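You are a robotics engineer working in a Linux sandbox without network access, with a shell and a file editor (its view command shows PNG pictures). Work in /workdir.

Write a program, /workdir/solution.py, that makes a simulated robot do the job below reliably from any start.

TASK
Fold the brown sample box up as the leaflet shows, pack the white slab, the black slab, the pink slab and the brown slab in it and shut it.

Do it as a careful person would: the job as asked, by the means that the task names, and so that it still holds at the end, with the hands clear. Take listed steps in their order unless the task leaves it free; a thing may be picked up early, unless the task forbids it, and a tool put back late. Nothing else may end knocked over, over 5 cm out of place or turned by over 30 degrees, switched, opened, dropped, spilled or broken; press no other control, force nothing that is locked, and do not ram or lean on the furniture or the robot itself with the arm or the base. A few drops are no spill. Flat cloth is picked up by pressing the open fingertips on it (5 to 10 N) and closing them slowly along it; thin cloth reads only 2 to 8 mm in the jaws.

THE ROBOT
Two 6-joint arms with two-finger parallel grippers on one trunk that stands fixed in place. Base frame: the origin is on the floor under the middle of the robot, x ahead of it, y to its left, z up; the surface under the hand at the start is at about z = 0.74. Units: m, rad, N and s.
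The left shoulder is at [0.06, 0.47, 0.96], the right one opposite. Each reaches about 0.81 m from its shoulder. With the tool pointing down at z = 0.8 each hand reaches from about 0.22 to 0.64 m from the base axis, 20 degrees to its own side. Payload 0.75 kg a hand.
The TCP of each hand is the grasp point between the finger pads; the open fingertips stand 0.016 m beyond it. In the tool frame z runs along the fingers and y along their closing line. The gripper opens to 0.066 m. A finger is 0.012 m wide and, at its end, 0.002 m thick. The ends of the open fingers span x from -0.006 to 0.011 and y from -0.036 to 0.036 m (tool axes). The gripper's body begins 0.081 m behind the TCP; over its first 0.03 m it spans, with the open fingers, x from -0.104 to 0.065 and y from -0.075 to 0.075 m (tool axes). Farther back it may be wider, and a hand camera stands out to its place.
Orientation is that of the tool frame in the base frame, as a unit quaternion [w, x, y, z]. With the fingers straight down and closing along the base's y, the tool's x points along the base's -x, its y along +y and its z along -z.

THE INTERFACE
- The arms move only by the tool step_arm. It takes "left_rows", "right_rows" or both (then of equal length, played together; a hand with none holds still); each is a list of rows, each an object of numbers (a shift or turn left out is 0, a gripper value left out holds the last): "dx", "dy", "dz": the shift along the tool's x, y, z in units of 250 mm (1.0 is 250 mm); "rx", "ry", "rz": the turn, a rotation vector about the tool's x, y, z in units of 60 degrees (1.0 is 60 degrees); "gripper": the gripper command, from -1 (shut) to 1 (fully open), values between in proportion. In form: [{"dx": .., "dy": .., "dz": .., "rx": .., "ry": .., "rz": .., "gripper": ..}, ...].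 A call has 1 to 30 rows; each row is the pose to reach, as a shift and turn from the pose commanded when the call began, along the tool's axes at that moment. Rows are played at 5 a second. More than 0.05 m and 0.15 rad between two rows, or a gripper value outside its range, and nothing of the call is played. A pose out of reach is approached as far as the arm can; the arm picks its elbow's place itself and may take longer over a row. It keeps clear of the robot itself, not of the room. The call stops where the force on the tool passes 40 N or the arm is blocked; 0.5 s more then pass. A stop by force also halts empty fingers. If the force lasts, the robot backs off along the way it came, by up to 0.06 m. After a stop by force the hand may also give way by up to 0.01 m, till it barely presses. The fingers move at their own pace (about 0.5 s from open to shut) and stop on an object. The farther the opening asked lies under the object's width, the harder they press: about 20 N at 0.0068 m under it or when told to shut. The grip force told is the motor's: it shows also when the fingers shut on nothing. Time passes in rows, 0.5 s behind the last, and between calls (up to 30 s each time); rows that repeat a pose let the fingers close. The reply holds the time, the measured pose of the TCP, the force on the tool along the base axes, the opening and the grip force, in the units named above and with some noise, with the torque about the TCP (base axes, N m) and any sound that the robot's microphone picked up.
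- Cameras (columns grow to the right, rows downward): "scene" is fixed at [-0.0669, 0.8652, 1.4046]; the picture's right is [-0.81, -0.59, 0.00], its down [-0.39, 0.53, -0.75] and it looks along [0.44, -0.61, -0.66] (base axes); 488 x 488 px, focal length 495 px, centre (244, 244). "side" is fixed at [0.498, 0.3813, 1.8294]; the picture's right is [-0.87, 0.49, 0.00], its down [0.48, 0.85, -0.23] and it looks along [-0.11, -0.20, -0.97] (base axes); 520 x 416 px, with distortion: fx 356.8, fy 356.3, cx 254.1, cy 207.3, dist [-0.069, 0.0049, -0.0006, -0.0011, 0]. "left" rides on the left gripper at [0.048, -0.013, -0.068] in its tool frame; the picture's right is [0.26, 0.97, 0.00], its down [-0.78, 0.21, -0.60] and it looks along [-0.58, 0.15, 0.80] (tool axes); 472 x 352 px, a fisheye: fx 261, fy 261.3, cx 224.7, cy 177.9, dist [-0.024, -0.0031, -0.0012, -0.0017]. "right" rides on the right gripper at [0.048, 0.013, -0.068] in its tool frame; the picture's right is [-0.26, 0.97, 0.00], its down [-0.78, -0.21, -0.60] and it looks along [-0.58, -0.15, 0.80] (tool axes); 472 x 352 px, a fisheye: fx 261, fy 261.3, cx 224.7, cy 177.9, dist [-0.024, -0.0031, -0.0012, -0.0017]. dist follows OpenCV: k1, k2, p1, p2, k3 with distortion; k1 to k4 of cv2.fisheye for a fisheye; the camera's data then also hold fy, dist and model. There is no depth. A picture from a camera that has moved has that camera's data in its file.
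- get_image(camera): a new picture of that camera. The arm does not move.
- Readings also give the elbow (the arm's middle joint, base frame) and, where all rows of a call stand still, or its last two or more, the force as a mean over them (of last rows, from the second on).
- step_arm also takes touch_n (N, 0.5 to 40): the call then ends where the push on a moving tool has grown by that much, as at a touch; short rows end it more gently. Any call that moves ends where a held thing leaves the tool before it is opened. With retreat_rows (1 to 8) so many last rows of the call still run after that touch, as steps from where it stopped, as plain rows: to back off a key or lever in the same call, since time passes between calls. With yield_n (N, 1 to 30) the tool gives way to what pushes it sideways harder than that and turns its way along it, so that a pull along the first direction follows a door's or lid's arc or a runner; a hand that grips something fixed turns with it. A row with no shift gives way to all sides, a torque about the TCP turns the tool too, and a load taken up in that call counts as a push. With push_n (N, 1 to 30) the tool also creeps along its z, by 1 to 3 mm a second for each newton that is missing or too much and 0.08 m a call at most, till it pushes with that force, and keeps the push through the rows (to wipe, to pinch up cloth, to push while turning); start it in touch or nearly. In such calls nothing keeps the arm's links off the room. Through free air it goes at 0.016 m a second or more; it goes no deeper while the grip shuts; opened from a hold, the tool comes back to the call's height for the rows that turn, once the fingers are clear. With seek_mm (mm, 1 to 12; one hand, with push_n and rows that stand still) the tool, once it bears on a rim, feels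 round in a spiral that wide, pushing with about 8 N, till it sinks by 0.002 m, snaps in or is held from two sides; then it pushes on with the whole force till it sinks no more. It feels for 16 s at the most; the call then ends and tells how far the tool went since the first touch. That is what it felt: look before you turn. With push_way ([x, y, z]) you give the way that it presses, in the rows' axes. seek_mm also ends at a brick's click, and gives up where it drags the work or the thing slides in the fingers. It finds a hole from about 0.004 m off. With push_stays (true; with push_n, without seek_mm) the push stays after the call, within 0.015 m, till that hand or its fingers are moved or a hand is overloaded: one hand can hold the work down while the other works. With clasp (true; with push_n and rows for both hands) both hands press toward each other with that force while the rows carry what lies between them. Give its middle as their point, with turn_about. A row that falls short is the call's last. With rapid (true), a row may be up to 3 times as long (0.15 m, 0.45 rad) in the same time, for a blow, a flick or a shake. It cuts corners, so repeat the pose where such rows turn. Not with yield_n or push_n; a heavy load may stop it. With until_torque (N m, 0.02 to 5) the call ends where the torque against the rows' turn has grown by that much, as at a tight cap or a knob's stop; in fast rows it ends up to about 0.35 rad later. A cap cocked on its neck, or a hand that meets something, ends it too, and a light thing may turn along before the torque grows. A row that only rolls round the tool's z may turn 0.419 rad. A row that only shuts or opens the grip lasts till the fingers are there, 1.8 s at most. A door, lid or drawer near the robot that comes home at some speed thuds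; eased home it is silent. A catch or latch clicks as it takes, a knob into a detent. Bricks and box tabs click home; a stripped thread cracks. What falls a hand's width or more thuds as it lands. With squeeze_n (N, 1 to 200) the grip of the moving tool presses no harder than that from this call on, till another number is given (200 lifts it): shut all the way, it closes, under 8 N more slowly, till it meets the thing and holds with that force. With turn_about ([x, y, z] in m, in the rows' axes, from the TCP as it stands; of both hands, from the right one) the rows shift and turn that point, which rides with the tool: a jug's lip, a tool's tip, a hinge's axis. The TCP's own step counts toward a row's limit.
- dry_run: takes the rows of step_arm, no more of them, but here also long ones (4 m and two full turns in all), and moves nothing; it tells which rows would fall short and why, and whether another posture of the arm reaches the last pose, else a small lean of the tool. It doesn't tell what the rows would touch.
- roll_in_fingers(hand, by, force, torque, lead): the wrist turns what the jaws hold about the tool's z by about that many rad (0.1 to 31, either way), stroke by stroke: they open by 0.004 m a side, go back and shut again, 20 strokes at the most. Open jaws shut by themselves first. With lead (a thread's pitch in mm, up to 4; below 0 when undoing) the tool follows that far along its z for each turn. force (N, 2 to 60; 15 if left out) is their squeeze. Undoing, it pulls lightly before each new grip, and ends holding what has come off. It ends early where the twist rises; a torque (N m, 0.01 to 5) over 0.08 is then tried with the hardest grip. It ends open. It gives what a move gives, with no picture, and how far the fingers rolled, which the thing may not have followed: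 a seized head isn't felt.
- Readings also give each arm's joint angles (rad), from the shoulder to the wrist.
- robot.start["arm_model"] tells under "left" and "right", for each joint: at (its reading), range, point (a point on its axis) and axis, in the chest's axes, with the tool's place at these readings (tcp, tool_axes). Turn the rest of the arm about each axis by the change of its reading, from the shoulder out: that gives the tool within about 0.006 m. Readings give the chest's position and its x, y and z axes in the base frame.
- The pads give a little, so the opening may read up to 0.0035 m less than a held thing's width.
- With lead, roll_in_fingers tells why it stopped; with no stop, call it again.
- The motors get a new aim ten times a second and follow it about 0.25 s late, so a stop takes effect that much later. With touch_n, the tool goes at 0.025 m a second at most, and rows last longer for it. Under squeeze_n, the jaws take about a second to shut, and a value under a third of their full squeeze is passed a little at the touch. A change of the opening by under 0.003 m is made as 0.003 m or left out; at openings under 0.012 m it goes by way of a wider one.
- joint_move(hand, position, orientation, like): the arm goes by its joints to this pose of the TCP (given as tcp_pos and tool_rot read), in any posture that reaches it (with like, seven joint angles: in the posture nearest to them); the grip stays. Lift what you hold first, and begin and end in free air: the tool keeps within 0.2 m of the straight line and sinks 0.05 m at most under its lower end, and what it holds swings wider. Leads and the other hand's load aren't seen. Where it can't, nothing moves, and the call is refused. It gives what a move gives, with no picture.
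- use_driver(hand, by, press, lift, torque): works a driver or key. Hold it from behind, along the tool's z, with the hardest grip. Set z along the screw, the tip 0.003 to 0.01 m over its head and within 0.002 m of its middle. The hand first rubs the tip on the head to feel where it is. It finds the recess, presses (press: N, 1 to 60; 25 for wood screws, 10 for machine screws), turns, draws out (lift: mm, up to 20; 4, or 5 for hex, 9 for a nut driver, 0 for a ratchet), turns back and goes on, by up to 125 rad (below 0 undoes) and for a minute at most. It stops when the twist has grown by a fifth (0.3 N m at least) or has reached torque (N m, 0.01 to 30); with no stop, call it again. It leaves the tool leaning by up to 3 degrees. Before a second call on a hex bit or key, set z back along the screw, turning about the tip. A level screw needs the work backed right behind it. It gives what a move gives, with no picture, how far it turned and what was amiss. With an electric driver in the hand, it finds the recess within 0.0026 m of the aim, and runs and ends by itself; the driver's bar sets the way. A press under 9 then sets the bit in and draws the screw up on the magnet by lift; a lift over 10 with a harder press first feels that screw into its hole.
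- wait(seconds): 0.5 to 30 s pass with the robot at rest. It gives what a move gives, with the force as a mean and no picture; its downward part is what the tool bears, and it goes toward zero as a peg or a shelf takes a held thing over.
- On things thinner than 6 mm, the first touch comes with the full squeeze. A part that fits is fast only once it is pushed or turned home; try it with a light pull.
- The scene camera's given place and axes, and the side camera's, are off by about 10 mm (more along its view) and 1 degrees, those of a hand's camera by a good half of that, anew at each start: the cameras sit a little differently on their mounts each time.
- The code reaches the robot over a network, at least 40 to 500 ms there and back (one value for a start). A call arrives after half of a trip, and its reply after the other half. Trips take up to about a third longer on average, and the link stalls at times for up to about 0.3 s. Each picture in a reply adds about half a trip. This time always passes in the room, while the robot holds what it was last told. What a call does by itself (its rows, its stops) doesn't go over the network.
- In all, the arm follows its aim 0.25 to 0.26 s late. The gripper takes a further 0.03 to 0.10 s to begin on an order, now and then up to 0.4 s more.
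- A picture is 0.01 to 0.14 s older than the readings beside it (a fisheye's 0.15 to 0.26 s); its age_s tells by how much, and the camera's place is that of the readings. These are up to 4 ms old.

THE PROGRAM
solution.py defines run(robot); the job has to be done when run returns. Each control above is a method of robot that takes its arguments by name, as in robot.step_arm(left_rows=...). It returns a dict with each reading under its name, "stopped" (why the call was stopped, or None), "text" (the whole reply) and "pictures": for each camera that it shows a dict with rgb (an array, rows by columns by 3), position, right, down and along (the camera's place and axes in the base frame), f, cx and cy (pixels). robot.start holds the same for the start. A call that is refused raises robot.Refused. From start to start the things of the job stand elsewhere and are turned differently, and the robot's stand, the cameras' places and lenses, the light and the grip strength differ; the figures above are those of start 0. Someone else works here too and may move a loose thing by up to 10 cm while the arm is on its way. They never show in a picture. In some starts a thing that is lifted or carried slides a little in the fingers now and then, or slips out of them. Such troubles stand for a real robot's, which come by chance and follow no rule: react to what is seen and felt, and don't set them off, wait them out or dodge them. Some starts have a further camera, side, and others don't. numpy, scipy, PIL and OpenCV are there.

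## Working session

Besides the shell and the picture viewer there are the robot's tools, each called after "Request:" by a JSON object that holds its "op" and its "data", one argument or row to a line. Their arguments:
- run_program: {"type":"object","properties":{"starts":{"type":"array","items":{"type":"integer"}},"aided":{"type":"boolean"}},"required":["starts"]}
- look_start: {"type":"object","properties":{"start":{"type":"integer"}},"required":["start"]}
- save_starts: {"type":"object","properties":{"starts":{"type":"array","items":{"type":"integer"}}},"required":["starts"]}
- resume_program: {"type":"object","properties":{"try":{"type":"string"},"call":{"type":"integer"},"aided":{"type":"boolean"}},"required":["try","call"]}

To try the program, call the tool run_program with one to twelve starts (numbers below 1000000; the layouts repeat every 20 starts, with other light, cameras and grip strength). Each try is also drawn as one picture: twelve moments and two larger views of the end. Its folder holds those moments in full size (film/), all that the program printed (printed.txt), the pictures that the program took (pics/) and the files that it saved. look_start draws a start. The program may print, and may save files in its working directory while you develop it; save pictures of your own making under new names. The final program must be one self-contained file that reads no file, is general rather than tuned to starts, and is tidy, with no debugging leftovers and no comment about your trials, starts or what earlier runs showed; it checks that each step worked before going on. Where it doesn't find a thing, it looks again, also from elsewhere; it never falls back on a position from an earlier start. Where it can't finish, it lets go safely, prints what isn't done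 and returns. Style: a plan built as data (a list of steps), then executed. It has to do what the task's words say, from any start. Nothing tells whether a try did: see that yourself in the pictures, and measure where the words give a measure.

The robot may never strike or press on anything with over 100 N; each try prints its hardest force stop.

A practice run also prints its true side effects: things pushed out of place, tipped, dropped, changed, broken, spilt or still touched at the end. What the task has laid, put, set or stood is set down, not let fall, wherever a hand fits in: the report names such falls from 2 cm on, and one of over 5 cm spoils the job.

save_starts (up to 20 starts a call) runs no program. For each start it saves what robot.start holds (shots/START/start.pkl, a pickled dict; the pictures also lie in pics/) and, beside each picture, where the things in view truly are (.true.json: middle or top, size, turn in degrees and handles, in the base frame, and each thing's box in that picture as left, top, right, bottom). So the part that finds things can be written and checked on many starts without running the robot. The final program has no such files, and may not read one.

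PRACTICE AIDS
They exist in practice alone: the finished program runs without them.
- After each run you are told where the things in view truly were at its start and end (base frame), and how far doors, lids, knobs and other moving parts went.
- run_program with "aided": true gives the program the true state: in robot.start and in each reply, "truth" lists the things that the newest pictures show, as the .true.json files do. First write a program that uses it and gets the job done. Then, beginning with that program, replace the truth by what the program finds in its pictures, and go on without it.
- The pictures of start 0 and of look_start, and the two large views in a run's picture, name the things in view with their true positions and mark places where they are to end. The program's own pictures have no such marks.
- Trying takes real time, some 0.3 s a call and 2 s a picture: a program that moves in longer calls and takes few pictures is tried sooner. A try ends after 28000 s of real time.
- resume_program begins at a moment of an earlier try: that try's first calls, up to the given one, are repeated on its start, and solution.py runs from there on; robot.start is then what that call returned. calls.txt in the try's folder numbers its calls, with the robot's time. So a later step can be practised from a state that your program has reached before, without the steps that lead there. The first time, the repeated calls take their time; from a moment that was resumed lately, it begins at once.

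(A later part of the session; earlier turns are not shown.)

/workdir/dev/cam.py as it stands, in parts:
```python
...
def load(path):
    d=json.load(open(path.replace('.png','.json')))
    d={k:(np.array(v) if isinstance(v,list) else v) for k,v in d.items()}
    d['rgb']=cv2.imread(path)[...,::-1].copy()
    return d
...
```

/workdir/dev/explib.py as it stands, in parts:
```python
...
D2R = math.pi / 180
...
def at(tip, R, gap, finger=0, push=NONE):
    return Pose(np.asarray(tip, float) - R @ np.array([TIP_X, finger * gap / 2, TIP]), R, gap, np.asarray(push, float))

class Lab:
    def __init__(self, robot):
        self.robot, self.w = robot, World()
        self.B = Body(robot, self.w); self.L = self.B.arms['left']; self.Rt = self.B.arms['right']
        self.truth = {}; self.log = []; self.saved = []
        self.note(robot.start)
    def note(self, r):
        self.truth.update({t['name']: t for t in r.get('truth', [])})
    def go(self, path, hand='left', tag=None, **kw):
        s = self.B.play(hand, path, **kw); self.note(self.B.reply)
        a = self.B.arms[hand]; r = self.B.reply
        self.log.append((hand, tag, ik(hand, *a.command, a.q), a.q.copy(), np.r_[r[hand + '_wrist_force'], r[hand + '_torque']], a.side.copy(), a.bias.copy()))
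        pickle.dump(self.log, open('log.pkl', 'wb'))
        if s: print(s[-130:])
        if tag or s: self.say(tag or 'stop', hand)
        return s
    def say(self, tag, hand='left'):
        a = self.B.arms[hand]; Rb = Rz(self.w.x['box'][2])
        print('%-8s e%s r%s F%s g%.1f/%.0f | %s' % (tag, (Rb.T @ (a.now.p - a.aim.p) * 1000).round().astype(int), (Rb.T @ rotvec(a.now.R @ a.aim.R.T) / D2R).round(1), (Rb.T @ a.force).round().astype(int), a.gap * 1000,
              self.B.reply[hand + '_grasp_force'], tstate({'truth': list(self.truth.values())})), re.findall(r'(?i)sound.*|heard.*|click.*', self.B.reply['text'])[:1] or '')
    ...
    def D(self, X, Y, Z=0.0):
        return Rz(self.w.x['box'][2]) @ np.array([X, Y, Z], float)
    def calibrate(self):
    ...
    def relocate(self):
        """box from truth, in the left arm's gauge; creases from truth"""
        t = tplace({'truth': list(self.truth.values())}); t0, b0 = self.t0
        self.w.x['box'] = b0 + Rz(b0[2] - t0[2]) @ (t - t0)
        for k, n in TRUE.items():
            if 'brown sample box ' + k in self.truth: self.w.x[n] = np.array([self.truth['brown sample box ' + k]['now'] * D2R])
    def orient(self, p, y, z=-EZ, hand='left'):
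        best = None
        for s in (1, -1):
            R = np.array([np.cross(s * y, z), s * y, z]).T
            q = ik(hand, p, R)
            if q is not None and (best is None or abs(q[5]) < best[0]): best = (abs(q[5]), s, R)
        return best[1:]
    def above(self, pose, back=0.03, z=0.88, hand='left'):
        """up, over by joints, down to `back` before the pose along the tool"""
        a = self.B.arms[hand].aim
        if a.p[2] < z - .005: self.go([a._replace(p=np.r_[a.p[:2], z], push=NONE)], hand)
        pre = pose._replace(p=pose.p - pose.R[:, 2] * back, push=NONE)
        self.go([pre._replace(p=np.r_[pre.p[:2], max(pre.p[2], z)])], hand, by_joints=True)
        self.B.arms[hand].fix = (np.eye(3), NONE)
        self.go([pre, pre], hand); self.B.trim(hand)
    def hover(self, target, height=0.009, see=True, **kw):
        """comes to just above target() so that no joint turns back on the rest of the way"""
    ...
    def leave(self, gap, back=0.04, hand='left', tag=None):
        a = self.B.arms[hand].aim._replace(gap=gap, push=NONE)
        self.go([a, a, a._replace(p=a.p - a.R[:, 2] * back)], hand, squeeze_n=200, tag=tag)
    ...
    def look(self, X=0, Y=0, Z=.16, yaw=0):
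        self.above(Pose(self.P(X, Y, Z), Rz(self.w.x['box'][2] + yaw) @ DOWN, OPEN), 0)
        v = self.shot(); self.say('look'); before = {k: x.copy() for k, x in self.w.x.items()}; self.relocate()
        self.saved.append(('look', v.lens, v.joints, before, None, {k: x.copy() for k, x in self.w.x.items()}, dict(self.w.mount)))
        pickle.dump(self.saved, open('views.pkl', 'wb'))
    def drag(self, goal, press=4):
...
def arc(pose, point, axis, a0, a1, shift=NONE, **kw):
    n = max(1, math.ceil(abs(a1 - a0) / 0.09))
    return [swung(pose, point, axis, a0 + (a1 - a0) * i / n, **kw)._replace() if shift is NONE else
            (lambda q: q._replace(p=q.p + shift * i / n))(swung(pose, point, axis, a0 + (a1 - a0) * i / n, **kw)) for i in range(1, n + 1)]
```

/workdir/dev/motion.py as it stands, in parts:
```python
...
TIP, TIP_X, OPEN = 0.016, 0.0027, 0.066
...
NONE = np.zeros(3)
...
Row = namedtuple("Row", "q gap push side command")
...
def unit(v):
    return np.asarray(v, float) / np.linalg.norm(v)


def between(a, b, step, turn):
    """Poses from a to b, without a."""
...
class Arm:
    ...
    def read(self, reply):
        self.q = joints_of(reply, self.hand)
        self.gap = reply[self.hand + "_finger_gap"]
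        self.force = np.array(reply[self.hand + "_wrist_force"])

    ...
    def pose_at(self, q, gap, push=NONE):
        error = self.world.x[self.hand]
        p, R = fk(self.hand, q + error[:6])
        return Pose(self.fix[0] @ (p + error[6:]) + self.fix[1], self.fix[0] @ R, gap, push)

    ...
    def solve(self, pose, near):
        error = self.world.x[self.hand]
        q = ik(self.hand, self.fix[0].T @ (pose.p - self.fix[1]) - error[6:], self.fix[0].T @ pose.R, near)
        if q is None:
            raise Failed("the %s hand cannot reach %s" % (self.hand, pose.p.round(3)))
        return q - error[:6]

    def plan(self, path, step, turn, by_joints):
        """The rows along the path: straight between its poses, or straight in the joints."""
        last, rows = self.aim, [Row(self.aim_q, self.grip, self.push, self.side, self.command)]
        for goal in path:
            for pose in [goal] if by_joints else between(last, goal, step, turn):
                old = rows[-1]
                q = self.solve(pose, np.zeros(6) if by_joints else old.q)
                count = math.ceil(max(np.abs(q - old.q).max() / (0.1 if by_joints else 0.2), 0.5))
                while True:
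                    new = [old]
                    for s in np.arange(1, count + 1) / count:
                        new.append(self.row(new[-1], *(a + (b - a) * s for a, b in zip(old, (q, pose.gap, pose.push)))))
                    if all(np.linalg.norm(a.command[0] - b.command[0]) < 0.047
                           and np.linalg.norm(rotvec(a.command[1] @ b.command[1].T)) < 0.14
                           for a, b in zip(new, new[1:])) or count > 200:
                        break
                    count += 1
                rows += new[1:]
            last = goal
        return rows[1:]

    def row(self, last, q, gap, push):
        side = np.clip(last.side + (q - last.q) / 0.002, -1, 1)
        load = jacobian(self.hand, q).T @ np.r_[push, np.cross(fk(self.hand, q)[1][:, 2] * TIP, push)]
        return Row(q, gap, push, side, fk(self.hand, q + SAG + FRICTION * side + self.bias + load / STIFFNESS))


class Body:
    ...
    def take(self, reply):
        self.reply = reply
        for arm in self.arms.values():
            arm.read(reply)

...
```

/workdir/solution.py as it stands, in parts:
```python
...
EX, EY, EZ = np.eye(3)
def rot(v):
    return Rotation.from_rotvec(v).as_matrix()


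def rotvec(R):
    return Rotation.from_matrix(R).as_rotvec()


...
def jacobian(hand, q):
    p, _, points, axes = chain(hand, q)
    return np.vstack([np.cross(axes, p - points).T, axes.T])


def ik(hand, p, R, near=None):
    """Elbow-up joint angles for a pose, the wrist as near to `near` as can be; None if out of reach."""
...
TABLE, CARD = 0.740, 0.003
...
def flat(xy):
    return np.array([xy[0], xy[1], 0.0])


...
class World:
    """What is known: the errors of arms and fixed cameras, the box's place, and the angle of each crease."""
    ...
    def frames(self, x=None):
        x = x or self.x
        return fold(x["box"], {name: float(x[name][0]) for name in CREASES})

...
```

View /workdir/pics/leaf.png

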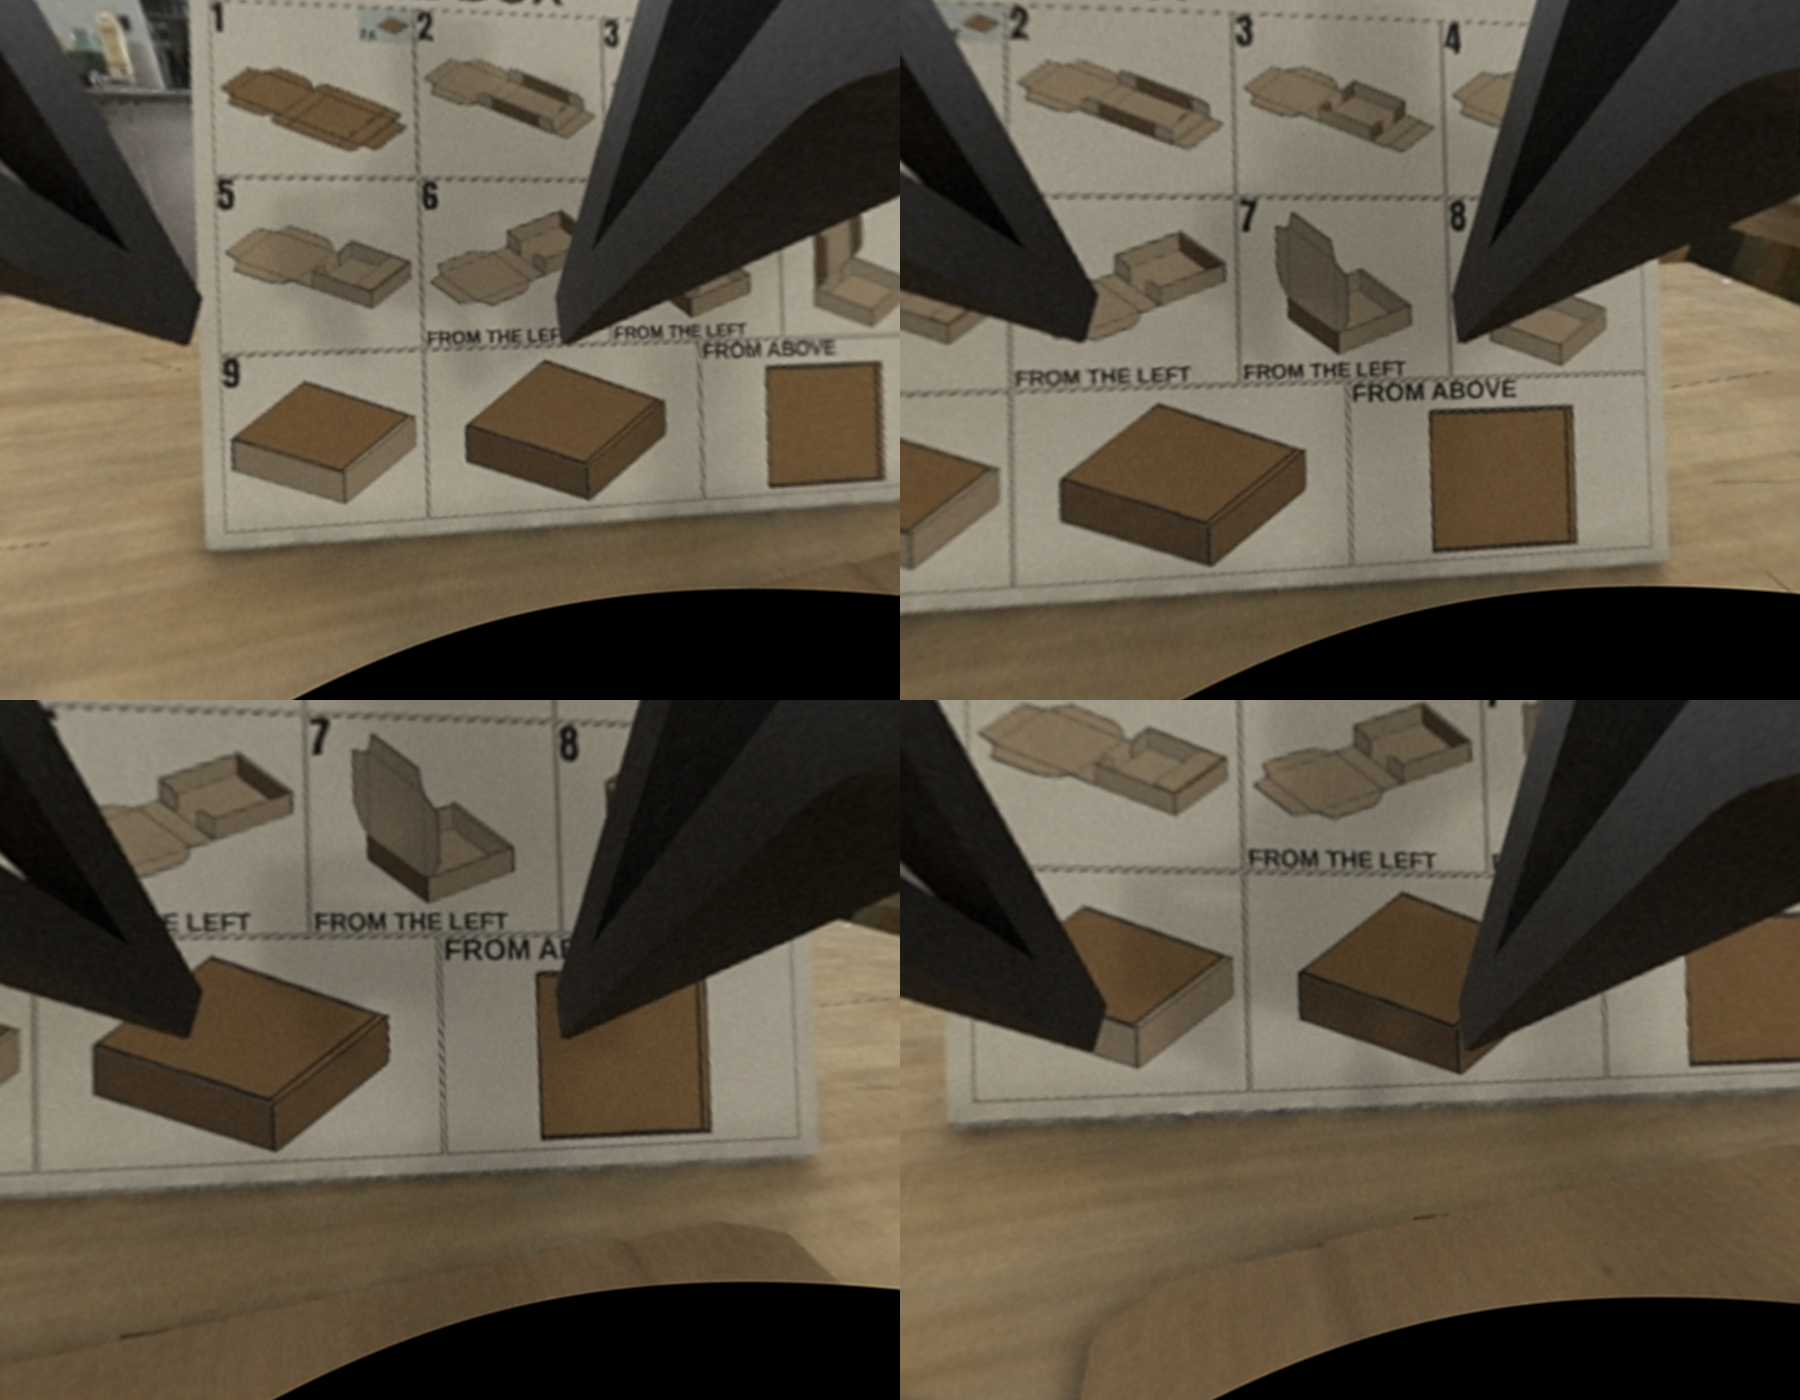

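```bash
cd /workdir && python3 - <<'E'
import json,glob
seen={}
for f in sorted(glob.glob('/workdir/shots/11/pics/*.true.json')):
    t=json.load(open(f))
    for x in (t if isinstance(t,list) else t.get('things',t)): seen[x['name']]=x
for k,x in list(seen.items())[16:]:
    x.pop('box',None); print(x)
E
cat runs/016_start11/printed.txt | tail -60
```

```text
calib q0.83 [-0.4 -3.4 -4.8 35.5 33.5 -9.5  0.1 -0.4 -3.1] [-2.5  3.   0.8]
drag     e[-2 -5  0] r[ 0.4  0.4 -0.7] F[-14   4  12] g66.0/0 | box 419,267,741 y5 t0  
look     e[ 0 -4 -1] r[ 0.3  0.  -0.4] F[ 0  2 -7] g66.0/0 | box 421,267,741 y5 t0  
see q0.69 moved[ 0.2 -0.2 -0.7] err[ 0.2 -0.2 -0.7] wob[-0.  0.  1.][-0.5  0.   0.1] 
seat     e[0 0 0] r[ 0.1 -0.2 -0.4] F[ 7 -1 20] g52.8/0 | box 421,267,741 y5 t0  
close    e[-1  0  0] r[ 0.3 -0.2 -0.4] F[ 2 -1 19] g44.8/16 | box 418,268,742 y5 t0  
roll     e[ 1 -1  1] r[ 0.1 -0.3 -0.7] F[-9  3  5] g44.6/16 | box 420,266,746 y5 t2 S-=14 S+=1 BE-=0 BW=0 W+=0 
off      e[ 0  2 -1] r[ 0.1 -0.1 -0.6] F[ -2   0 -10] g49.6/0 | box 424,265,742 y5 t0 S-=0 S+=1 FE-=0 BE-=0 BW=0 LID=0 W+=0 
see q0.69 moved[ 0.1 -0.7 -0.7] err[ 0.1 -0.7 -0.7] wob[-0.   0.1  1.1][-0.6 -0.   0.1] 
seat     e[0 1 0] r[ 0.  -0.1 -0.2] F[ 2 -1 16] g52.8/0 | box 424,265,742 y5 t0 S-=0 S+=1 FE-=0 BE-=0 BW=0 LID=0 W+=0 
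close    e[-1  1  0] r[ 0.3 -0.1 -0.2] F[ 2 -1 19] g45.2/10 | box 421,265,742 y5 t0 S-=0 S+=1 FE-=0 BW=0 LID=0 W+=0 
roll     e[1 0 0] r[-0.4 -0.4 -0.5] F[-10   3   4] g45.0/9 | box 423,263,746 y5 t2 S-=13 S+=1 FE-=0 BE-=0 BW=0 W+=0 
off      e[ 0 -1  0] r[-0.   0.1 -0.4] F[ -1  -1 -10] g49.8/0 | box 420,265,742 y6 t0 S-=1 S+=1 FE-=1 BE-=0 BW=0 LID=0 FLAP=0 W-=0 W+=0 
see q0.71 moved[-0.5 -0.9 -0.8] err[-0.5 -0.9 -0.8] wob[0.1 0.1 0.1][-0.8 -0.2  0.1] 
seat     e[-1  1  1] r[ 0.3 -0.1  0.4] F[-8  7 24] g52.2/0 | box 420,265,741 y6 t0 S-=0 S+=1 FE-=1 FLAP=0 W-=0 W+=0 
close    e[1 0 1] r[-0.1 -0.3  0.2] F[-3  5 22] g44.4/10 | box 419,264,741 y6 t0 S-=0 S+=1 FE-=1 FLAP=0 W-=0 W+=0 
stopped in row 3 (left hand): the held thing left the tool; the commanded pose is now the measured one
roll     e[0 0 0] r[0. 0. 0.] F[ 1 -1  1] g17.8/0 | box 417,264,741 y6 t0 S+=1 FE-=1 FLAP=0 W-=0 W+=0 
off      e[-2  1  3] r[ 0.2 -0.7 -0.1] F[ -1   0 -11] g9.8/0 | box 417,264,741 y6 t0 S+=1 FE-=1 FLAP=0 W-=0 W+=0 
see q0.76 moved[ 0.3 -1.5 -0.5] err[ 0.3 -1.5 -0.5] wob[-0.1  0.2  0.1][-0.6 -0.1  0.1] 
seat     e[2 0 2] r[-0.1 -0.5  0. ] F[ 0  1 21] g53.4/0 | box 417,264,742 y6 t0 S+=1 FE-=1 FLAP=0 W-=0 W+=0 
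close    e[3 0 2] r[-0.2 -0.6  0. ] F[ 0  3 22] g48.0/8 | box 416,263,742 y6 t0 S+=1 FE-=1 FLAP=0 W-=0 W+=0 
roll     e[1 0 0] r[-0.2  0.1 -0.1] F[-9  3  3] g32.2/0 | box 415,263,742 y6 t0 S+=1 FE-=1 FLAP=0 W-=0 W+=0 
off      e[ 0  1 -1] r[-0.   0.1  0.1] F[ -3   0 -10] g10.4/0 | box 415,263,742 y6 t0 S+=1 FE-=1 FLAP=0 W-=0 W+=0 
see q0.67 moved[ 0.8 -1.1 -0.4] err[ 0.8 -1.1 -0.4] wob[-0.1  0.2  0.5][-0.6  0.   0. ] 
seat     e[0 0 1] r[-0.1 -0.1  0.1] F[-2  3 24] g54.0/0 | box 415,263,742 y6 t0 S+=1 FE-=1 FLAP=0 W-=0 W+=0 
close    e[ 0  1 -1] r[ 0.1  0.  -0.3] F[ 2  2 11] g44.6/16 | box 413,263,742 y6 t0 S+=1 FE-=1 FLAP=0 W-=0 W+=0 
roll     e[ 1 -1  2] r[-0.8 -0.  -0.3] F[-12   2   5] g44.4/16 | box 416,259,748 y6 t3 S-=40 S+=1 FE-=1 BE-=-2 BW=0 LID=0 FLAP=0 W-=0 W+=1 
off      e[-1 -1  1] r[-0.4  0.8 -0.2] F[-3  0 -8] g50.4/0 | box 414,260,742 y7 t0 S-=16 S+=1 FE-=1 BE-=1 FLAP=0 W-=0 W+=1 
look     e[-4  1 -3] r[ 0.1  0.6 -0.7] F[ 13 -11  -2] g65.6/0 | box 414,260,742 y7 t0 S-=16 S+=1 FE-=1 FE+=1 BE-=1 FW=0 WT=0 IW=0 FLAP=0 W-=0 W+=1 
pinch    e[ 4 -3  2] r[-0.5 -0.4  0.4] F[ 0  1 -9] g0.0/0 | box 433,265,742 y8 t0 S-=16 S+=1 FE-=0 FE+=1 BE-=1 FW=0 WT=0 IW=0 FLAP=0 W-=0 W+=1 
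fold     e[ 3 -5  0] r[-1.2 -0.9  0.1] F[-8  7  4] g0.0/0 | box 433,265,742 y8 t0 S-=16 S+=1 FE-=0 FE+=1 BE-=1 FW=0 WT=0 IW=0 FLAP=0 W-=0 W+=1 
off      e[ 2 -4 -2] r[-1.  -0.6 -0.2] F[-1  0 -9] g30.0/0 | box 433,265,742 y8 t0 S-=16 S+=1 FE-=0 FE+=1 BE-=1 FW=0 WT=0 IW=0 FLAP=0 W-=0 W+=1 
look     e[ 1 -4  1] r[-0.9 -0.6 -0.1] F[-9  7  0] g64.0/0 | box 433,265,742 y8 t0 S-=16 S+=1 FE-=0 FE+=1 BE-=1 FW=0 WT=0 IW=0 FLAP=0 W-=0 W+=1 
see q0.43 moved[-3.2  0.8 -0.6] err[-3.2  0.8 -0.6] wob[ 0.5 -0.1 -1.7][0.4 0.9 0.2] 
seat     e[0 2 1] r[ 0.1 -0.2  0. ] F[ 3  2 19] g55.2/1 | box 433,265,742 y8 t0 S-=16 S+=1 FE-=0 FE+=1 BE-=1 FW=0 WT=0 IW=0 FLAP=0 W-=0 W+=1 
close    e[-2  2 -1] r[ 0.3 -0.  -0.2] F[ 2  2 16] g44.6/15 | box 432,265,742 y8 t0 S-=16 FE-=0 FE+=1 BE-=1 FW=0 WT=0 IW=0 FLAP=0 W-=0 W+=1 
stopped in row 10 (left hand): the held thing left the tool; the commanded pose is now the measured one
roll     e[0 0 0] r[0. 0. 0.] F[ 1  0 -2] g18.6/0 | box 437,263,742 y9 t0 S-=16 S+=5 FE-=0 FE+=0 BE-=1 BE+=0 FW=0 WT=0 IW=0 BW=0 LID=0 FLAP=0 W-=1 W+=1 
off      e[-1  0 -9] r[-0.1  0.8  0.1] F[12 -3 -9] g10.4/0 | box 437,263,742 y9 t0 S-=16 S+=5 FE-=0 FE+=0 BE-=1 BE+=0 FW=0 WT=0 IW=0 BW=0 LID=0 FLAP=0 W-=1 W+=1 
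look     e[0 0 0] r[0. 0. 0.] F[-12   8  -2] g65.6/0 | box 437,263,742 y9 t0 S-=16 S+=5 FE-=0 FE+=0 BE-=1 BE+=0 FW=0 WT=0 IW=0 BW=0 LID=0 FLAP=0 W-=1 W+=1 
```

```bash
cd /workdir && head -12 runs/016_start11/calls.txt | cut -c1-200; tail -3 runs/016_start11/calls.txt | cut -c1-200; python3 -c "import mujoco" ; nproc; cat dev/all.py dev/t_cal.py
```

```text
1 2.4 s step_arm
2 2.9 s get_image
3 6.6 s step_arm
4 7.1 s get_image
5 11.1 s step_arm
6 11.5 s get_image
7 15.3 s step_arm
8 15.8 s get_image
9 21.3 s step_arm
10 21.8 s get_image
11 25.6 s step_arm
12 26.1 s get_image
103 213.3 s step_arm
104 214.9 s step_arm
105 215.4 s get_image
2
import os
_d=os.path.dirname(os.path.abspath(__file__))
exec(compile(''.join(open(f'{_d}/{n}.py').read() for n in open(_d+'/parts.txt').read().split()),'lib','exec'))
from all import *
import pickle,time
np.set_printoptions(linewidth=200,suppress=True,precision=1)
def draw(w,v,k=2):
    im=cv2.resize(v.lens['rgb'],None,fx=k,fy=k,interpolation=cv2.INTER_CUBIC).copy()
    e=w.edges(v)
    for uv,u,kind in zip(e.uv,e.use,e.kind):
        if u: cv2.circle(im,(int(round((uv[0]+.5)*k-.5)),int(round((uv[1]+.5)*k-.5))),1,[(0,255,0),(0,255,255),(255,0,255)][kind],-1)
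    return im[...,::-1]
if __name__=='__main__':
  for run in ('007_start4','007_start11'):
    truth,log=pickle.load(open(f'../runs/{run}/log.pkl','rb'))
    b=[t for t in truth if t['name']=='brown sample box'][0]; tb=np.r_[b['centre'][:2],np.radians(b['yaw'])]
    views=[View('left',d['pic'],joints_of(d['reply'],'left')) for d in log]
    ms=[]
    for v,d in list(zip(views,log))[:6]:
        p,R=pose_of(d['reply'],'left'); told=(R.T@(v.told[0]-p),R.T@v.told[1])
        m,q=find_mount(v,told); ms.append(m); print(run,m*1000,q)
    for lo,n in ((0,6),(6,6),(12,6),(18,6),(0,30)):
        t=time.time()
        w=World(); w.mount['left']=(np.median(ms,0),told[1]); w.x['box']=tb+[.012,-.01,.02]
        V=views[lo:lo+n]
        for v in V: v.wobble=np.zeros(6)
        w.search(V[:3],w.x['box'],.04,.12,.005,.03)
        pri={'box':(w.x['box'].copy(),[.05,.05,.1]),'left':(0,ARM_SPREAD)}
        q=w.fit(V,pri,(24,16,12,8,5,3,2))
        print(lo,n,'q%.2f'%q,(w.x['box']-tb)*[1000,1000,57],w.x['left']*1000,'%.1fs'%(time.time()-t))
        if lo==0 and n==6: cv2.imwrite('../pics/tmp.png',np.vstack([np.hstack([draw(w,v,1) for v in V[i:i+3]]) for i in (0,3)]))
```

```bash
cd /workdir/dev && python3 - <<'E'
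s=open('motion.py').read()
old=s[s.index('    def plan(self'):s.index('    def row(self')]
new='''    def bend(self, pose, q):
        """The joints nearest to the pose with the forearm's roll as it is in q."""
        q, free = q.copy(), [0, 1, 2, 4, 5]
        for _ in range(8):
            here = self.pose_at(q, pose.gap)
            weight = np.array([100.0] * 3 + [1.0] * 3)
            miss = np.r_[pose.p - here.p, rotvec(pose.R @ here.R.T)] * weight
            q[free] += np.linalg.lstsq(jacobian(self.hand, q)[:, free] * weight[:, None], miss, rcond=None)[0]
        return q

    def follow(self, poses):
        """The joints along the poses; where the wrist comes straight, it passes through instead of whirling."""
        qs = [self.aim_q]
        for pose in poses:
            qs.append(self.solve(pose, qs[-1]))
        bends = np.array([q[4] for q in qs])
        if np.abs(bends).min() > 0.2 and bends[0] * bends[-1] > 0:
            return qs[1:]
        end = self.solve(poses[-1], self.aim_q)
        roll = (end[3] - self.aim_q[3]) * np.clip(abs(end[4]) / 0.1 - 1, 0, 1)
        share = np.cumsum([np.linalg.norm(a[:3] - b[:3]) + 1e-6 for a, b in zip(qs, qs[1:])])
        qs = [self.aim_q]
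        for pose, s in zip(poses, share / share[-1]):
            qs.append(self.bend(pose, np.r_[qs[-1][:3], self.aim_q[3] + roll * s, qs[-1][4:]]))
        return qs[1:]

    def plan(self, path, step, turn, by_joints):
        """The rows along the path: straight between its poses, or straight in the joints."""
        rows = [Row(self.aim_q, self.grip, self.push, self.side, self.command)]
        if not by_joints:
            path = [pose for a, b in zip([self.aim] + path, path) for pose in between(a, b, step, turn)]
        for pose, q in zip(path, [self.solve(pose, np.zeros(6)) for pose in path] if by_joints else self.follow(path)):
            old = rows[-1]
            count = math.ceil(max(np.abs(q - old.q).max() / (0.1 if by_joints else 0.2), 0.5))
            while True:
                new = [old]
                for s in np.arange(1, count + 1) / count:
                    new.append(self.row(new[-1], *(a + (b - a) * s for a, b in zip(old, (q, pose.gap, pose.push)))))
                if all(np.linalg.norm(a.command[0] - b.command[0]) < 0.047
                       and np.linalg.norm(rotvec(a.command[1] @ b.command[1].T)) < 0.14
                       for a, b in zip(new, new[1:])) or count > 200:
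                    break
                count += 1
            rows += new[1:]
        return rows[1:]

'''
open('motion.py','w').write(s.replace(old,new))
s=open('explib.py').read()
s=s.replace('''class Lab:
    def __init__(self, robot):
        self.robot, self.w = robot, World()
''','''class Counted:
    def __init__(self, robot): self.r, self.n, self.start, self.Refused = robot, 0, robot.start, robot.Refused
    def __getattr__(self, k):
        f = getattr(self.r, k)
        def call(*a, **kw):
            self.n += 1; return f(*a, **kw)
        return call

class Lab:
    def mark(self, name):
        arms = {h: {k: v for k, v in a.__dict__.items() if k != 'world'} for h, a in self.B.arms.items()}
        pickle.dump(dict(n=self.robot.n, x=self.w.x, mount=self.w.mount, arms=arms, t0=self.t0, truth=self.truth), open('mark_%s.pkl' % name, 'wb'))
        print('MARK', name, self.robot.n)
    def restore(self):
        import base64
        d = pickle.loads(base64.b64decode(STATE))
        self.robot.n, self.w.x, self.w.mount, self.t0 = d['n'], d['x'], d['mount'], d['t0']
        self.truth = {**d['truth'], **self.truth}
        for h, a in self.B.arms.items(): a.__dict__.update(d['arms'][h])
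    def __init__(self, robot):
        robot = Counted(robot)
        self.robot, self.w = robot, World()
''').replace('''        self.note(robot.start)
''','''        self.note(robot.start)
        if STATE: self.restore()
''')
open('explib.py','w').write(s)
open('b.py','w').write('''import sys,glob,base64,pickle,py_compile,os
# usage: b.py exp.py [run mark]
os.chdir('/workdir/dev')
src=''.join(open(n+'.py').read() for n in open('parts.txt').read().split())
state=None
if len(sys.argv)>2:
    f=sorted(glob.glob('../runs/*%s*/mark_%s.pkl'%(sys.argv[2],sys.argv[3])))[-1]
    raw=open(f,'rb').read(); state=base64.b64encode(raw); print(f.split('/')[2],'call',pickle.loads(raw)['n'])
open('../solution.py','w').write(src+'\\nSTATE = %r\\n'%state+open(sys.argv[1]).read())
py_compile.compile('../solution.py',doraise=True)
''')
E
cat >> all.py <<'E'
STATE=None
E
cat > prim.py <<'E'

def earpinch(lab, sx, roll=40, sq=15, lean=0, lift=.006, turn=.11):
    g = 0.054
    def spot():
        out = lab.D(sx, 0); c = lab.P(sx * (0.0932 + g / 2), 0.122, 0.005 * abs(math.sin(lean)))
        return at(c, lab.orient(c, out, unit(lab.D(0, -math.sin(lean), -math.cos(lean))))[1], g)
    lab.hover(spot)
    P = spot(); F = -EZ * 6; out = lab.D(sx, 0); s = np.sign(P.R[:, 1] @ out)
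    lab.go([P, P._replace(push=F)], step=0.004, tag='seat')
    lab.go([P._replace(push=F, gap=0)] * 2, squeeze_n=sq, tag='close')
    if lab.L.gap < .03: lab.leave(0.03); return False
    h = lab.P(sx * .0915, .122, .0015)
    lab.go(arc(P._replace(gap=0), h, np.cross(out, EZ), 0, roll * D2R, EZ * lift), tag='roll')
    a = lab.L.aim; ok = lab.L.gap > .03
    if ok: lab.go([a._replace(gap=.05, p=a.p + a.R[:, 1] * s * .003)] * 2, squeeze_n=200)
    lab.leave(0.05 if ok else .01, tag='off'); return ok

def facepinch(lab, hinge, out0, width, th, e, end, d=.016, shift=NONE, sq=15, press=0, lift=0.002):
    """panel standing at th is taken from elevation e with its edge d deep in the jaws"""
    out = lab.D(*out0); ax = np.cross(out, EZ); h = lab.P(*hinge, .0015)
    way = lambda t: rot(ax * t) @ out
    e = e * D2R; a = way(e); n = np.cross(a, ax)
    s, R = lab.orient(h + a * .03, n, -a)
    def pose(t, extra=0.0, inner=0.0):
        edge = h + way(t) * width
        g = min(OPEN, d * math.tan(e - t) + .003 / math.cos(e - t) + extra + inner)
        return at(edge - a * d + n * (extra + .0015 * math.cos(e - t)), R, g, s)
    P0 = pose(th, .006, .006)
    print('tips z', [((P0.p + P0.R @ [0, f * P0.gap / 2, TIP])[2] - TABLE) * 1000 // 1 for f in (s, -s)], 'gap', P0.gap)
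    lab.above(P0, 0.03)
    lab.go([P0], step=0.01)
    path = [pose(t) for t in np.linspace(th, e, 8)]
    P1 = path[-1]._replace(gap=0, p=path[-1].p + EZ * lift)
    lab.go(path + [P1, P1], step=0.01, squeeze_n=sq, tag='pinch')
    lab.go(arc(P1, h + EZ * lift, ax, 0, end * D2R - e, shift, push=-EZ * press), tag='fold')
    lab.leave(0.03, tag='off')

def earfold(lab, sx, sy, press=4, end=108):
    lab.relocate()
    name = ('back ear' if sy > 0 else 'front ear') + '+-'[sx < 0]
    R, t = lab.w.frames()[name]; Rs, ts = lab.w.frames()['side' + '+-'[sx < 0]]
    h = R @ flat((sx * .117, sy * .0933)) + t; ax = Rs[:, 0] * sy
    tip = R @ flat((sx * .115, sy * .128)) + t
    z = -sx * R[:, 0]
    best = None
    for s in (1, -1):
        Rh = np.array([np.cross(s * R[:, 2], z), s * R[:, 2], z]).T
        qs = [ik('left', p.p, p.R) for p in [at(tip, Rh, 0)] + arc(at(tip, Rh, 0), h, ax, 0, end * D2R - lab.w.x[name][0])]
        if all(q is not None for q in qs):
            cost = max(abs(q[5]) for q in qs)
            if best is None or cost < best[0]: best = cost, Rh
    P = at(tip, best[1], 0); F = -EZ * press
    lab.above(P._replace(gap=.025), 0.035)
    lab.go([P._replace(gap=.025)], step=0.01)
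    lab.go([P, P, P._replace(push=F)], squeeze_n=15, tag=name)
    lab.go(arc(P, h, ax, 0, end * D2R - lab.w.x[name][0], push=F), tag='fold')
    lab.leave(0.02, tag='off')
E
cat > exp.py <<'E'
def run(robot):
    lab = Lab(robot); lab.calibrate()
    lab.drag([.40, .33, -0.03]); lab.look(); lab.mark('a')
    for sx in (1, -1):
        name = 'side' + '+-'[sx < 0]
        for k in range(3):
            ok = earpinch(lab, sx, roll=52); lab.look()
            if lab.w.x[name][0] > .25: break
        lab.mark('b%d' % (sx > 0))
    facepinch(lab, (-.0915, 0), (-1, 0), .0503, lab.w.x['side-'][0], 80, 120); lab.look()
    facepinch(lab, (.0915, 0), (1, 0), .0503, lab.w.x['side+'][0], 80, 120); lab.look()
    lab.mark('c')
E
python3 b.py exp.py
```

```text
(no output)
```

Request:
{"op": "run_program", "data": {
  "starts": [11],
  "aided": true
}}

```text
start 11: the program ran to its end; ended at 184 s after 83 calls; force stops 0; side effects: none; picture: runs/017_start11/film.png
truly, at the start (base frame, m): brown sample box middle [0.375, 0.269, 0.741], turned 1.0 degrees; white slab middle [0.456, -0.212, 0.759], turned 10.0 degrees; brown sample box inside top [0.375, 0.271, 0.743], turned 1.0 degrees; black slab middle [0.545, -0.199, 0.759], turned 5.0 degrees; pink slab middle [0.441, -0.108, 0.759], turned 7.0 degrees; brown slab middle [0.53, -0.095, 0.759], turned 12.0 degrees; sample job board middle [0.493, -0.154, 0.744], turned 8.0 degrees; brown sample box inner wall middle [0.379, 0.09, 0.741], turned to 0.0 degrees (shut 90.0, open 0.0); brown sample box front wall middle [0.378, 0.147, 0.741], turned to -0.0 degrees (shut 90.0, open 0.0); brown sample box left side middle [0.257, 0.266, 0.741], turned to 0.0 degrees (shut 90.0, open 0.0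); brown sample box wall top middle [0.378, 0.118, 0.741], turned to -0.0 degrees (shut 90.0, open 0.0); brown sample box left front ear middle [0.261, 0.144, 0.741], turned to -0.0 degrees (shut 90.0, open 0.0); brown sample box right side middle [0.492, 0.272, 0.741], turned to 0.0 degrees (shut 90.0, open 0.0); brown sample box right front ear middle [0.495, 0.15, 0.741], turned to -0.0 degrees (shut 90.0, open 0.0); brown sample box back wall middle [0.371, 0.391, 0.741], turned to -0.0 degrees (shut 90.0, open 0.0); brown sample box left back ear middle [0.255, 0.388, 0.741], turned to 0.0 degrees (shut 90.0, open 0.0)
truly, at the end (base frame, m): brown sample box middle [0.409, 0.305, 0.742], turned 3.0 degrees; white slab middle [0.456, -0.212, 0.759], turned 10.0 degrees; brown sample box inside top [0.409, 0.306, 0.743], turned 3.0 degrees; black slab middle [0.545, -0.199, 0.759], turned 5.0 degrees; pink slab middle [0.441, -0.108, 0.759], turned 7.0 degrees; brown slab middle [0.53, -0.095, 0.759], turned 12.0 degrees; brown sample box right side middle [0.516, 0.31, 0.762], turned to 53.8 degrees (shut 90.0, open 0.0); brown sample box right front ear middle [0.521, 0.187, 0.762], turned to -0.0 degrees (shut 90.0, open 0.0); brown sample box right back ear middle [0.51, 0.431, 0.762], turned to 1.1 degrees (shut 90.0, open 0.0); brown sample box front wall middle [0.414, 0.183, 0.742], turned to 0.0 degrees (shut 90.0, open 0.0); brown sample box left side middle [0.298, 0.3, 0.758], turned to 41.0 degrees (shut 90.0, open 0.0); brown sample box back wall middle [0.404, 0.427, 0.742], turned to -0.0 degrees (shut 90.0, open 0.0); brown sample box wall top middle [0.416, 0.154, 0.742], turned to 0.2 degrees (shut 90.0, open 0.0); brown sample box left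 front ear middle [0.304, 0.177, 0.759], turned to 0.9 degrees (shut 90.0, open 0.0); brown sample box inner wall middle [0.417, 0.125, 0.742], turned to 0.1 degrees (shut 90.0, open 0.0); brown sample box left back ear middle [0.293, 0.421, 0.759], turned to 0.9 degrees (shut 90.0, open 0.0)
truly, parts that move: brown sample box inner wall turns from 90 (shut) to 0 (open) degrees: 0 at the start, 0 to 0.1 on the way, 0.1 at the end; brown sample box front wall turns from 90 (shut) to 0 (open) degrees: -0 at the start, -0 to 0.7 on the way, 0 at the end; brown sample box left side turns from 90 (shut) to 0 (open) degrees: 0 at the start, 0 to 85.5 on the way, 41 at the end; brown sample box wall top turns from 90 (shut) to 0 (open) degrees: -0 at the start, -0 to 0.3 on the way, 0.2 at the end; brown sample box left front ear turns from 90 (shut) to 0 (open) degrees: -0 at the start, -0 to 1.3 on the way, 0.9 at the end; brown sample box right side turns from 90 (shut) to 0 (open) degrees: 0 at the start, 0 to 107.8 on the way, 53.8 at the end; brown sample box right front ear turns from 90 (shut) to 0 (open) degrees: -0 at the start, -0 to -0 on the way, -0 at the end; brown sample box back wall turns from 90 (shut) to 0 (open) degrees: -0 at the start, -2.6 to 0.5 on the way, -0 at the end
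 FE-=1 BE+=0 FW=0 WT=0 IW=0 BW=0 LID=0 W-=1 
off      e[ 1  1 -1] r[0.7 0.2 0.1] F[  9   0 -12] g49.6/0 | box 404,303,742 y2 t0 S-=1 S+=27 FE-=1 BE+=1 FW=0 WT=0 IW=0 BW=0 LID=0 W-=1 
look     e[-1 -1  0] r[ 0.1  0.3 -0.5] F[-2  0 -8] g65.6/0 | box 404,303,742 y2 t0 S-=1 S+=27 FE-=1 BE+=1 FW=0 WT=0 IW=0 BW=0 LID=0 W-=1 
MARK b1 49
see q0.68 moved[-0.1 -0.3 -0.8] err[-0.1 -0.3 -0.8] wob[0.  0.1 1.9][-0.3 -0.   0.1] 
seat     e[-2  1  0] r[ 0.3  0.4 -0.8] F[-11   1  19] g53.2/0 | box 403,303,742 y2 t0 S-=0 S+=27 FE-=1 BE+=1 FW=0 WT=0 IW=0 W-=1 
close    e[0 1 0] r[ 0.3  0.1 -0.9] F[-1  1 16] g44.8/16 | box 402,304,741 y2 t0 S-=0 S+=27 FE-=1 BE+=1 FW=0 WT=0 IW=0 W-=1 
roll     e[ 2 -1 -2] r[-1.2 -0.3  0.5] F[-12   1   6] g44.6/16 | box 407,302,745 y2 t2 S-=49 S+=27 FE-=1 BE-=0 BE+=1 FW=0 WT=0 IW=0 LID=0 W-=1 W+=1 
off      e[ 0 -1 -4] r[-1.2  0.4  0.3] F[-4 -1 -6] g49.6/0 | box 405,302,742 y2 t0 S-=21 S+=27 FE-=0 BE-=1 BE+=1 FW=0 WT=0 IW=0 BW=0 LID=0 FLAP=0 W-=1 W+=1 
look     e[-3  0 -7] r[ 0.5  1.5 -0.8] F[ 2 -1 -9] g65.6/0 | box 405,302,742 y2 t0 S-=21 S+=27 FE-=0 BE-=1 BE+=1 FW=0 WT=0 IW=0 BW=0 LID=0 FLAP=0 W-=1 W+=1 
MARK b0 63
tips z [np.float64(2.0), np.float64(10.0)] gap 0.04433145359709578
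pinch    e[ 2 -1  1] r[ 0.2 -0.1  0.1] F[ -1   1 -10] g9.6/14 | box 429,304,748 y3 t4 S-=42 S+=27 FE-=0 BE-=1 BE+=1 FW=0 WT=0 IW=0 BW=0 LID=0 FLAP=0 W-=1 W+=1 
fold     e[ 3 -1  5] r[-0.8 -0.7  0.1] F[-11   6  12] g9.4/13 | box 431,303,741 y3 t0 S-=85 S+=27 FE-=0 BE-=1 BE+=1 FW=0 WT=0 IW=0 LID=0 FLAP=0 W-=1 W+=1 
off      e[ 0  1 -4] r[-0.2  0.3  0. ] F[-2 -1 -8] g30.4/0 | box 446,306,742 y5 t0 S-=41 S+=27 FE-=0 BE-=1 BE+=1 FW=0 WT=0 IW=0 LID=0 FLAP=0 W-=1 W+=1 
look     e[-1  0 -2] r[ 0.1  0.4 -0.5] F[12 -6 -3] g63.4/0 | box 446,306,742 y5 t0 S-=41 S+=27 FE-=0 BE-=1 BE+=1 FW=0 WT=0 IW=0 LID=0 FLAP=0 W-=1 W+=1 
tips z [np.float64(7.0), np.float64(14.0)] gap 0.03769328615742303
pinch    e[-2  0 -4] r[0.5 0.6 0.2] F[22 -9 -4] g6.0/14 | box 433,303,743 y6 t1 S-=41 S+=61 FE-=0 BE-=1 BE+=1 FW=0 WT=0 IW=0 LID=0 FLAP=0 W-=1 W+=1 
fold     e[1 0 0] r[0.  0.2 0.6] F[12 -7 -8] g4.2/13 | box 437,304,742 y6 t0 S-=41 S+=107 FE-=0 BE-=0 BE+=1 FW=0 WT=0 IW=0 LID=0 FLAP=0 W-=1 W+=1 
off      e[ 1 -1 -1] r[ 0.2 -0.1  0.4] F[11 -7 -8] g30.2/0 | box 409,305,742 y3 t0 S-=41 S+=53 FE-=0 BE-=0 BE+=1 WT=0 IW=0 LID=0 FLAP=0 W-=1 W+=1 
look     e[ 0 -2  1] r[0.1 0.  0.4] F[-12   6   0] g63.4/0 | box 409,305,742 y3 t0 S-=41 S+=53 FE-=0 BE-=0 BE+=1 WT=0 IW=0 LID=0 FLAP=0 W-=1 W+=1 
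MARK c 83
```

```bash
cd /workdir && head -12 runs/017_start11/printed.txt | cut -c1-150
```

```text
calib q0.83 [  0.1  -6.9   0.6  35.5  30.9 -10.2   0.1  -0.5  -3.3] [-3.3  3.6  0.7]
drag     e[-1 -5 -1] r[ 0.1  0.6 -0.6] F[-12   0   9] g66.0/0 | box 398,301,741 y3 t0  
look     e[ 0 -4 -1] r[ 0.2  0.2 -0.5] F[ 1  1 -8] g66.0/0 | box 399,302,742 y3 t0  
MARK a 22
see q0.67 moved[ 0.4  0.2 -0.5] err[ 0.4  0.2 -0.5] wob[-0.1 -0.  -0.5][-0.6 -0.   0. ] 
seat     e[-1  0 -1] r[ 0.2 -0.1 -0.1] F[-5  2 13] g53.6/0 | box 398,302,741 y3 t0  
close    e[0 0 0] r[ 0.3 -0.3  0. ] F[-2  2 12] g44.8/12 | box 401,302,742 y3 t0  
stopped in row 12 (left hand): the held thing left the tool; the commanded pose is now the measured one
roll     e[0 0 0] r[0. 0. 0.] F[-3  1  0] g9.6/0 | box 402,302,742 y2 t0 S-=0 S+=11 BE+=1 BW=0 LID=0 W-=1 
off      e[5 0 5] r[-0.2 -0.9 -0.3] F[  9  -1 -12] g10.0/0 | box 402,302,742 y2 t0 S-=0 S+=11 BE+=1 BW=0 LID=0 W-=1 
look     e[0 0 0] r[0. 0. 0.] F[14 -8 -2] g64.0/0 | box 402,302,742 y2 t0 S-=0 S+=11 FE-=1 BE+=1 FW=0 WT=0 IW=0 BW=0 LID=0 W-=1 
see q0.68 moved[ 0.1  0.4 -0.5] err[ 0.1  0.4 -0.5] wob[-0.  -0.1  0.4][-0.6  0.3  0.1] 
```

```bash
cd /workdir/dev && cat >> prim.py <<'E'

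def crease(lab, hinge, out0, width, th, e=85, top=138, d=.022, sq=200, press=3, dwell=0, flat_to=None, shift=NONE):
    out = lab.D(*out0); ax = np.cross(out, EZ); h = lab.P(*hinge, .0015)
    way = lambda t: rot(ax * t) @ out
    e = e * D2R; a = way(e); n = np.cross(a, ax)
    s, R = lab.orient(h + a * .03, n, -a)
    def pose(t, extra=0.0, inner=0.0):
        edge = h + way(t) * width
        g = min(OPEN, d * math.tan(e - t) + .003 / math.cos(e - t) + extra + inner)
        return at(edge - a * d + n * (extra + .0015 * math.cos(e - t)), R, g, s)
    P0 = pose(th, .006, .006)
    lab.above(P0, 0.03)
    lab.go([P0], step=0.01)
    path = [pose(t) for t in np.linspace(th, e, 6)]
    P1 = path[-1]._replace(gap=0)
    lab.go(path + [P1, P1], step=0.01, squeeze_n=sq, tag='pinch')
    F = -EZ * press
    lab.go(arc(P1, h, ax, 0, top * D2R - e, shift, push=F), tag='fold')
    h = h + shift
    if dwell:
        lab.B.take(lab.robot.wait(seconds=dwell)); lab.note(lab.B.reply); lab.say('dwell')
    if not flat_to:
        lab.go(arc(lab.L.aim, h, ax, 0, -(top - 65) * D2R, push=NONE))
        lab.leave(0.03, tag='off'); return
    r = width - d
    def pressing(t, tilt, g, F):
        t = t * D2R
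        return at(h + way(t) * r + np.cross(way(t), ax) * .0015, rot(ax * ((90 + tilt) * D2R - e)) @ R, g, s, -EZ * F)
    lab.go([pressing(top + 5, top - 100, .008, 6), pressing(top + 10, 20, .020, 8)], step=.006, tag='transfer')
    lab.go([pressing(160, 8, .028, 10), pressing(flat_to, -3, .034, 14)] , step=.006, tag='flat')
    lab.go([pressing(160, 0, .034, 6), pressing(140, 0, .034, 3), pressing(115, 0, .034, 0), pressing(90, 0, .034, 0)], step=.01, tag='back')
    lab.leave(0.034, tag='off')
E
cat > exp.py <<'E'
def run(robot):
    lab = Lab(robot)
    crease(lab, (.0915, 0), (1, 0), .0503, lab.w.x['side+'][0], top=130, dwell=25); lab.look()
    crease(lab, (-.0915, 0), (-1, 0), .0503, lab.w.x['side-'][0], flat_to=178); lab.look()
E
python3 b.py exp.py 017 c
```

```text
017_start11 call 83
```

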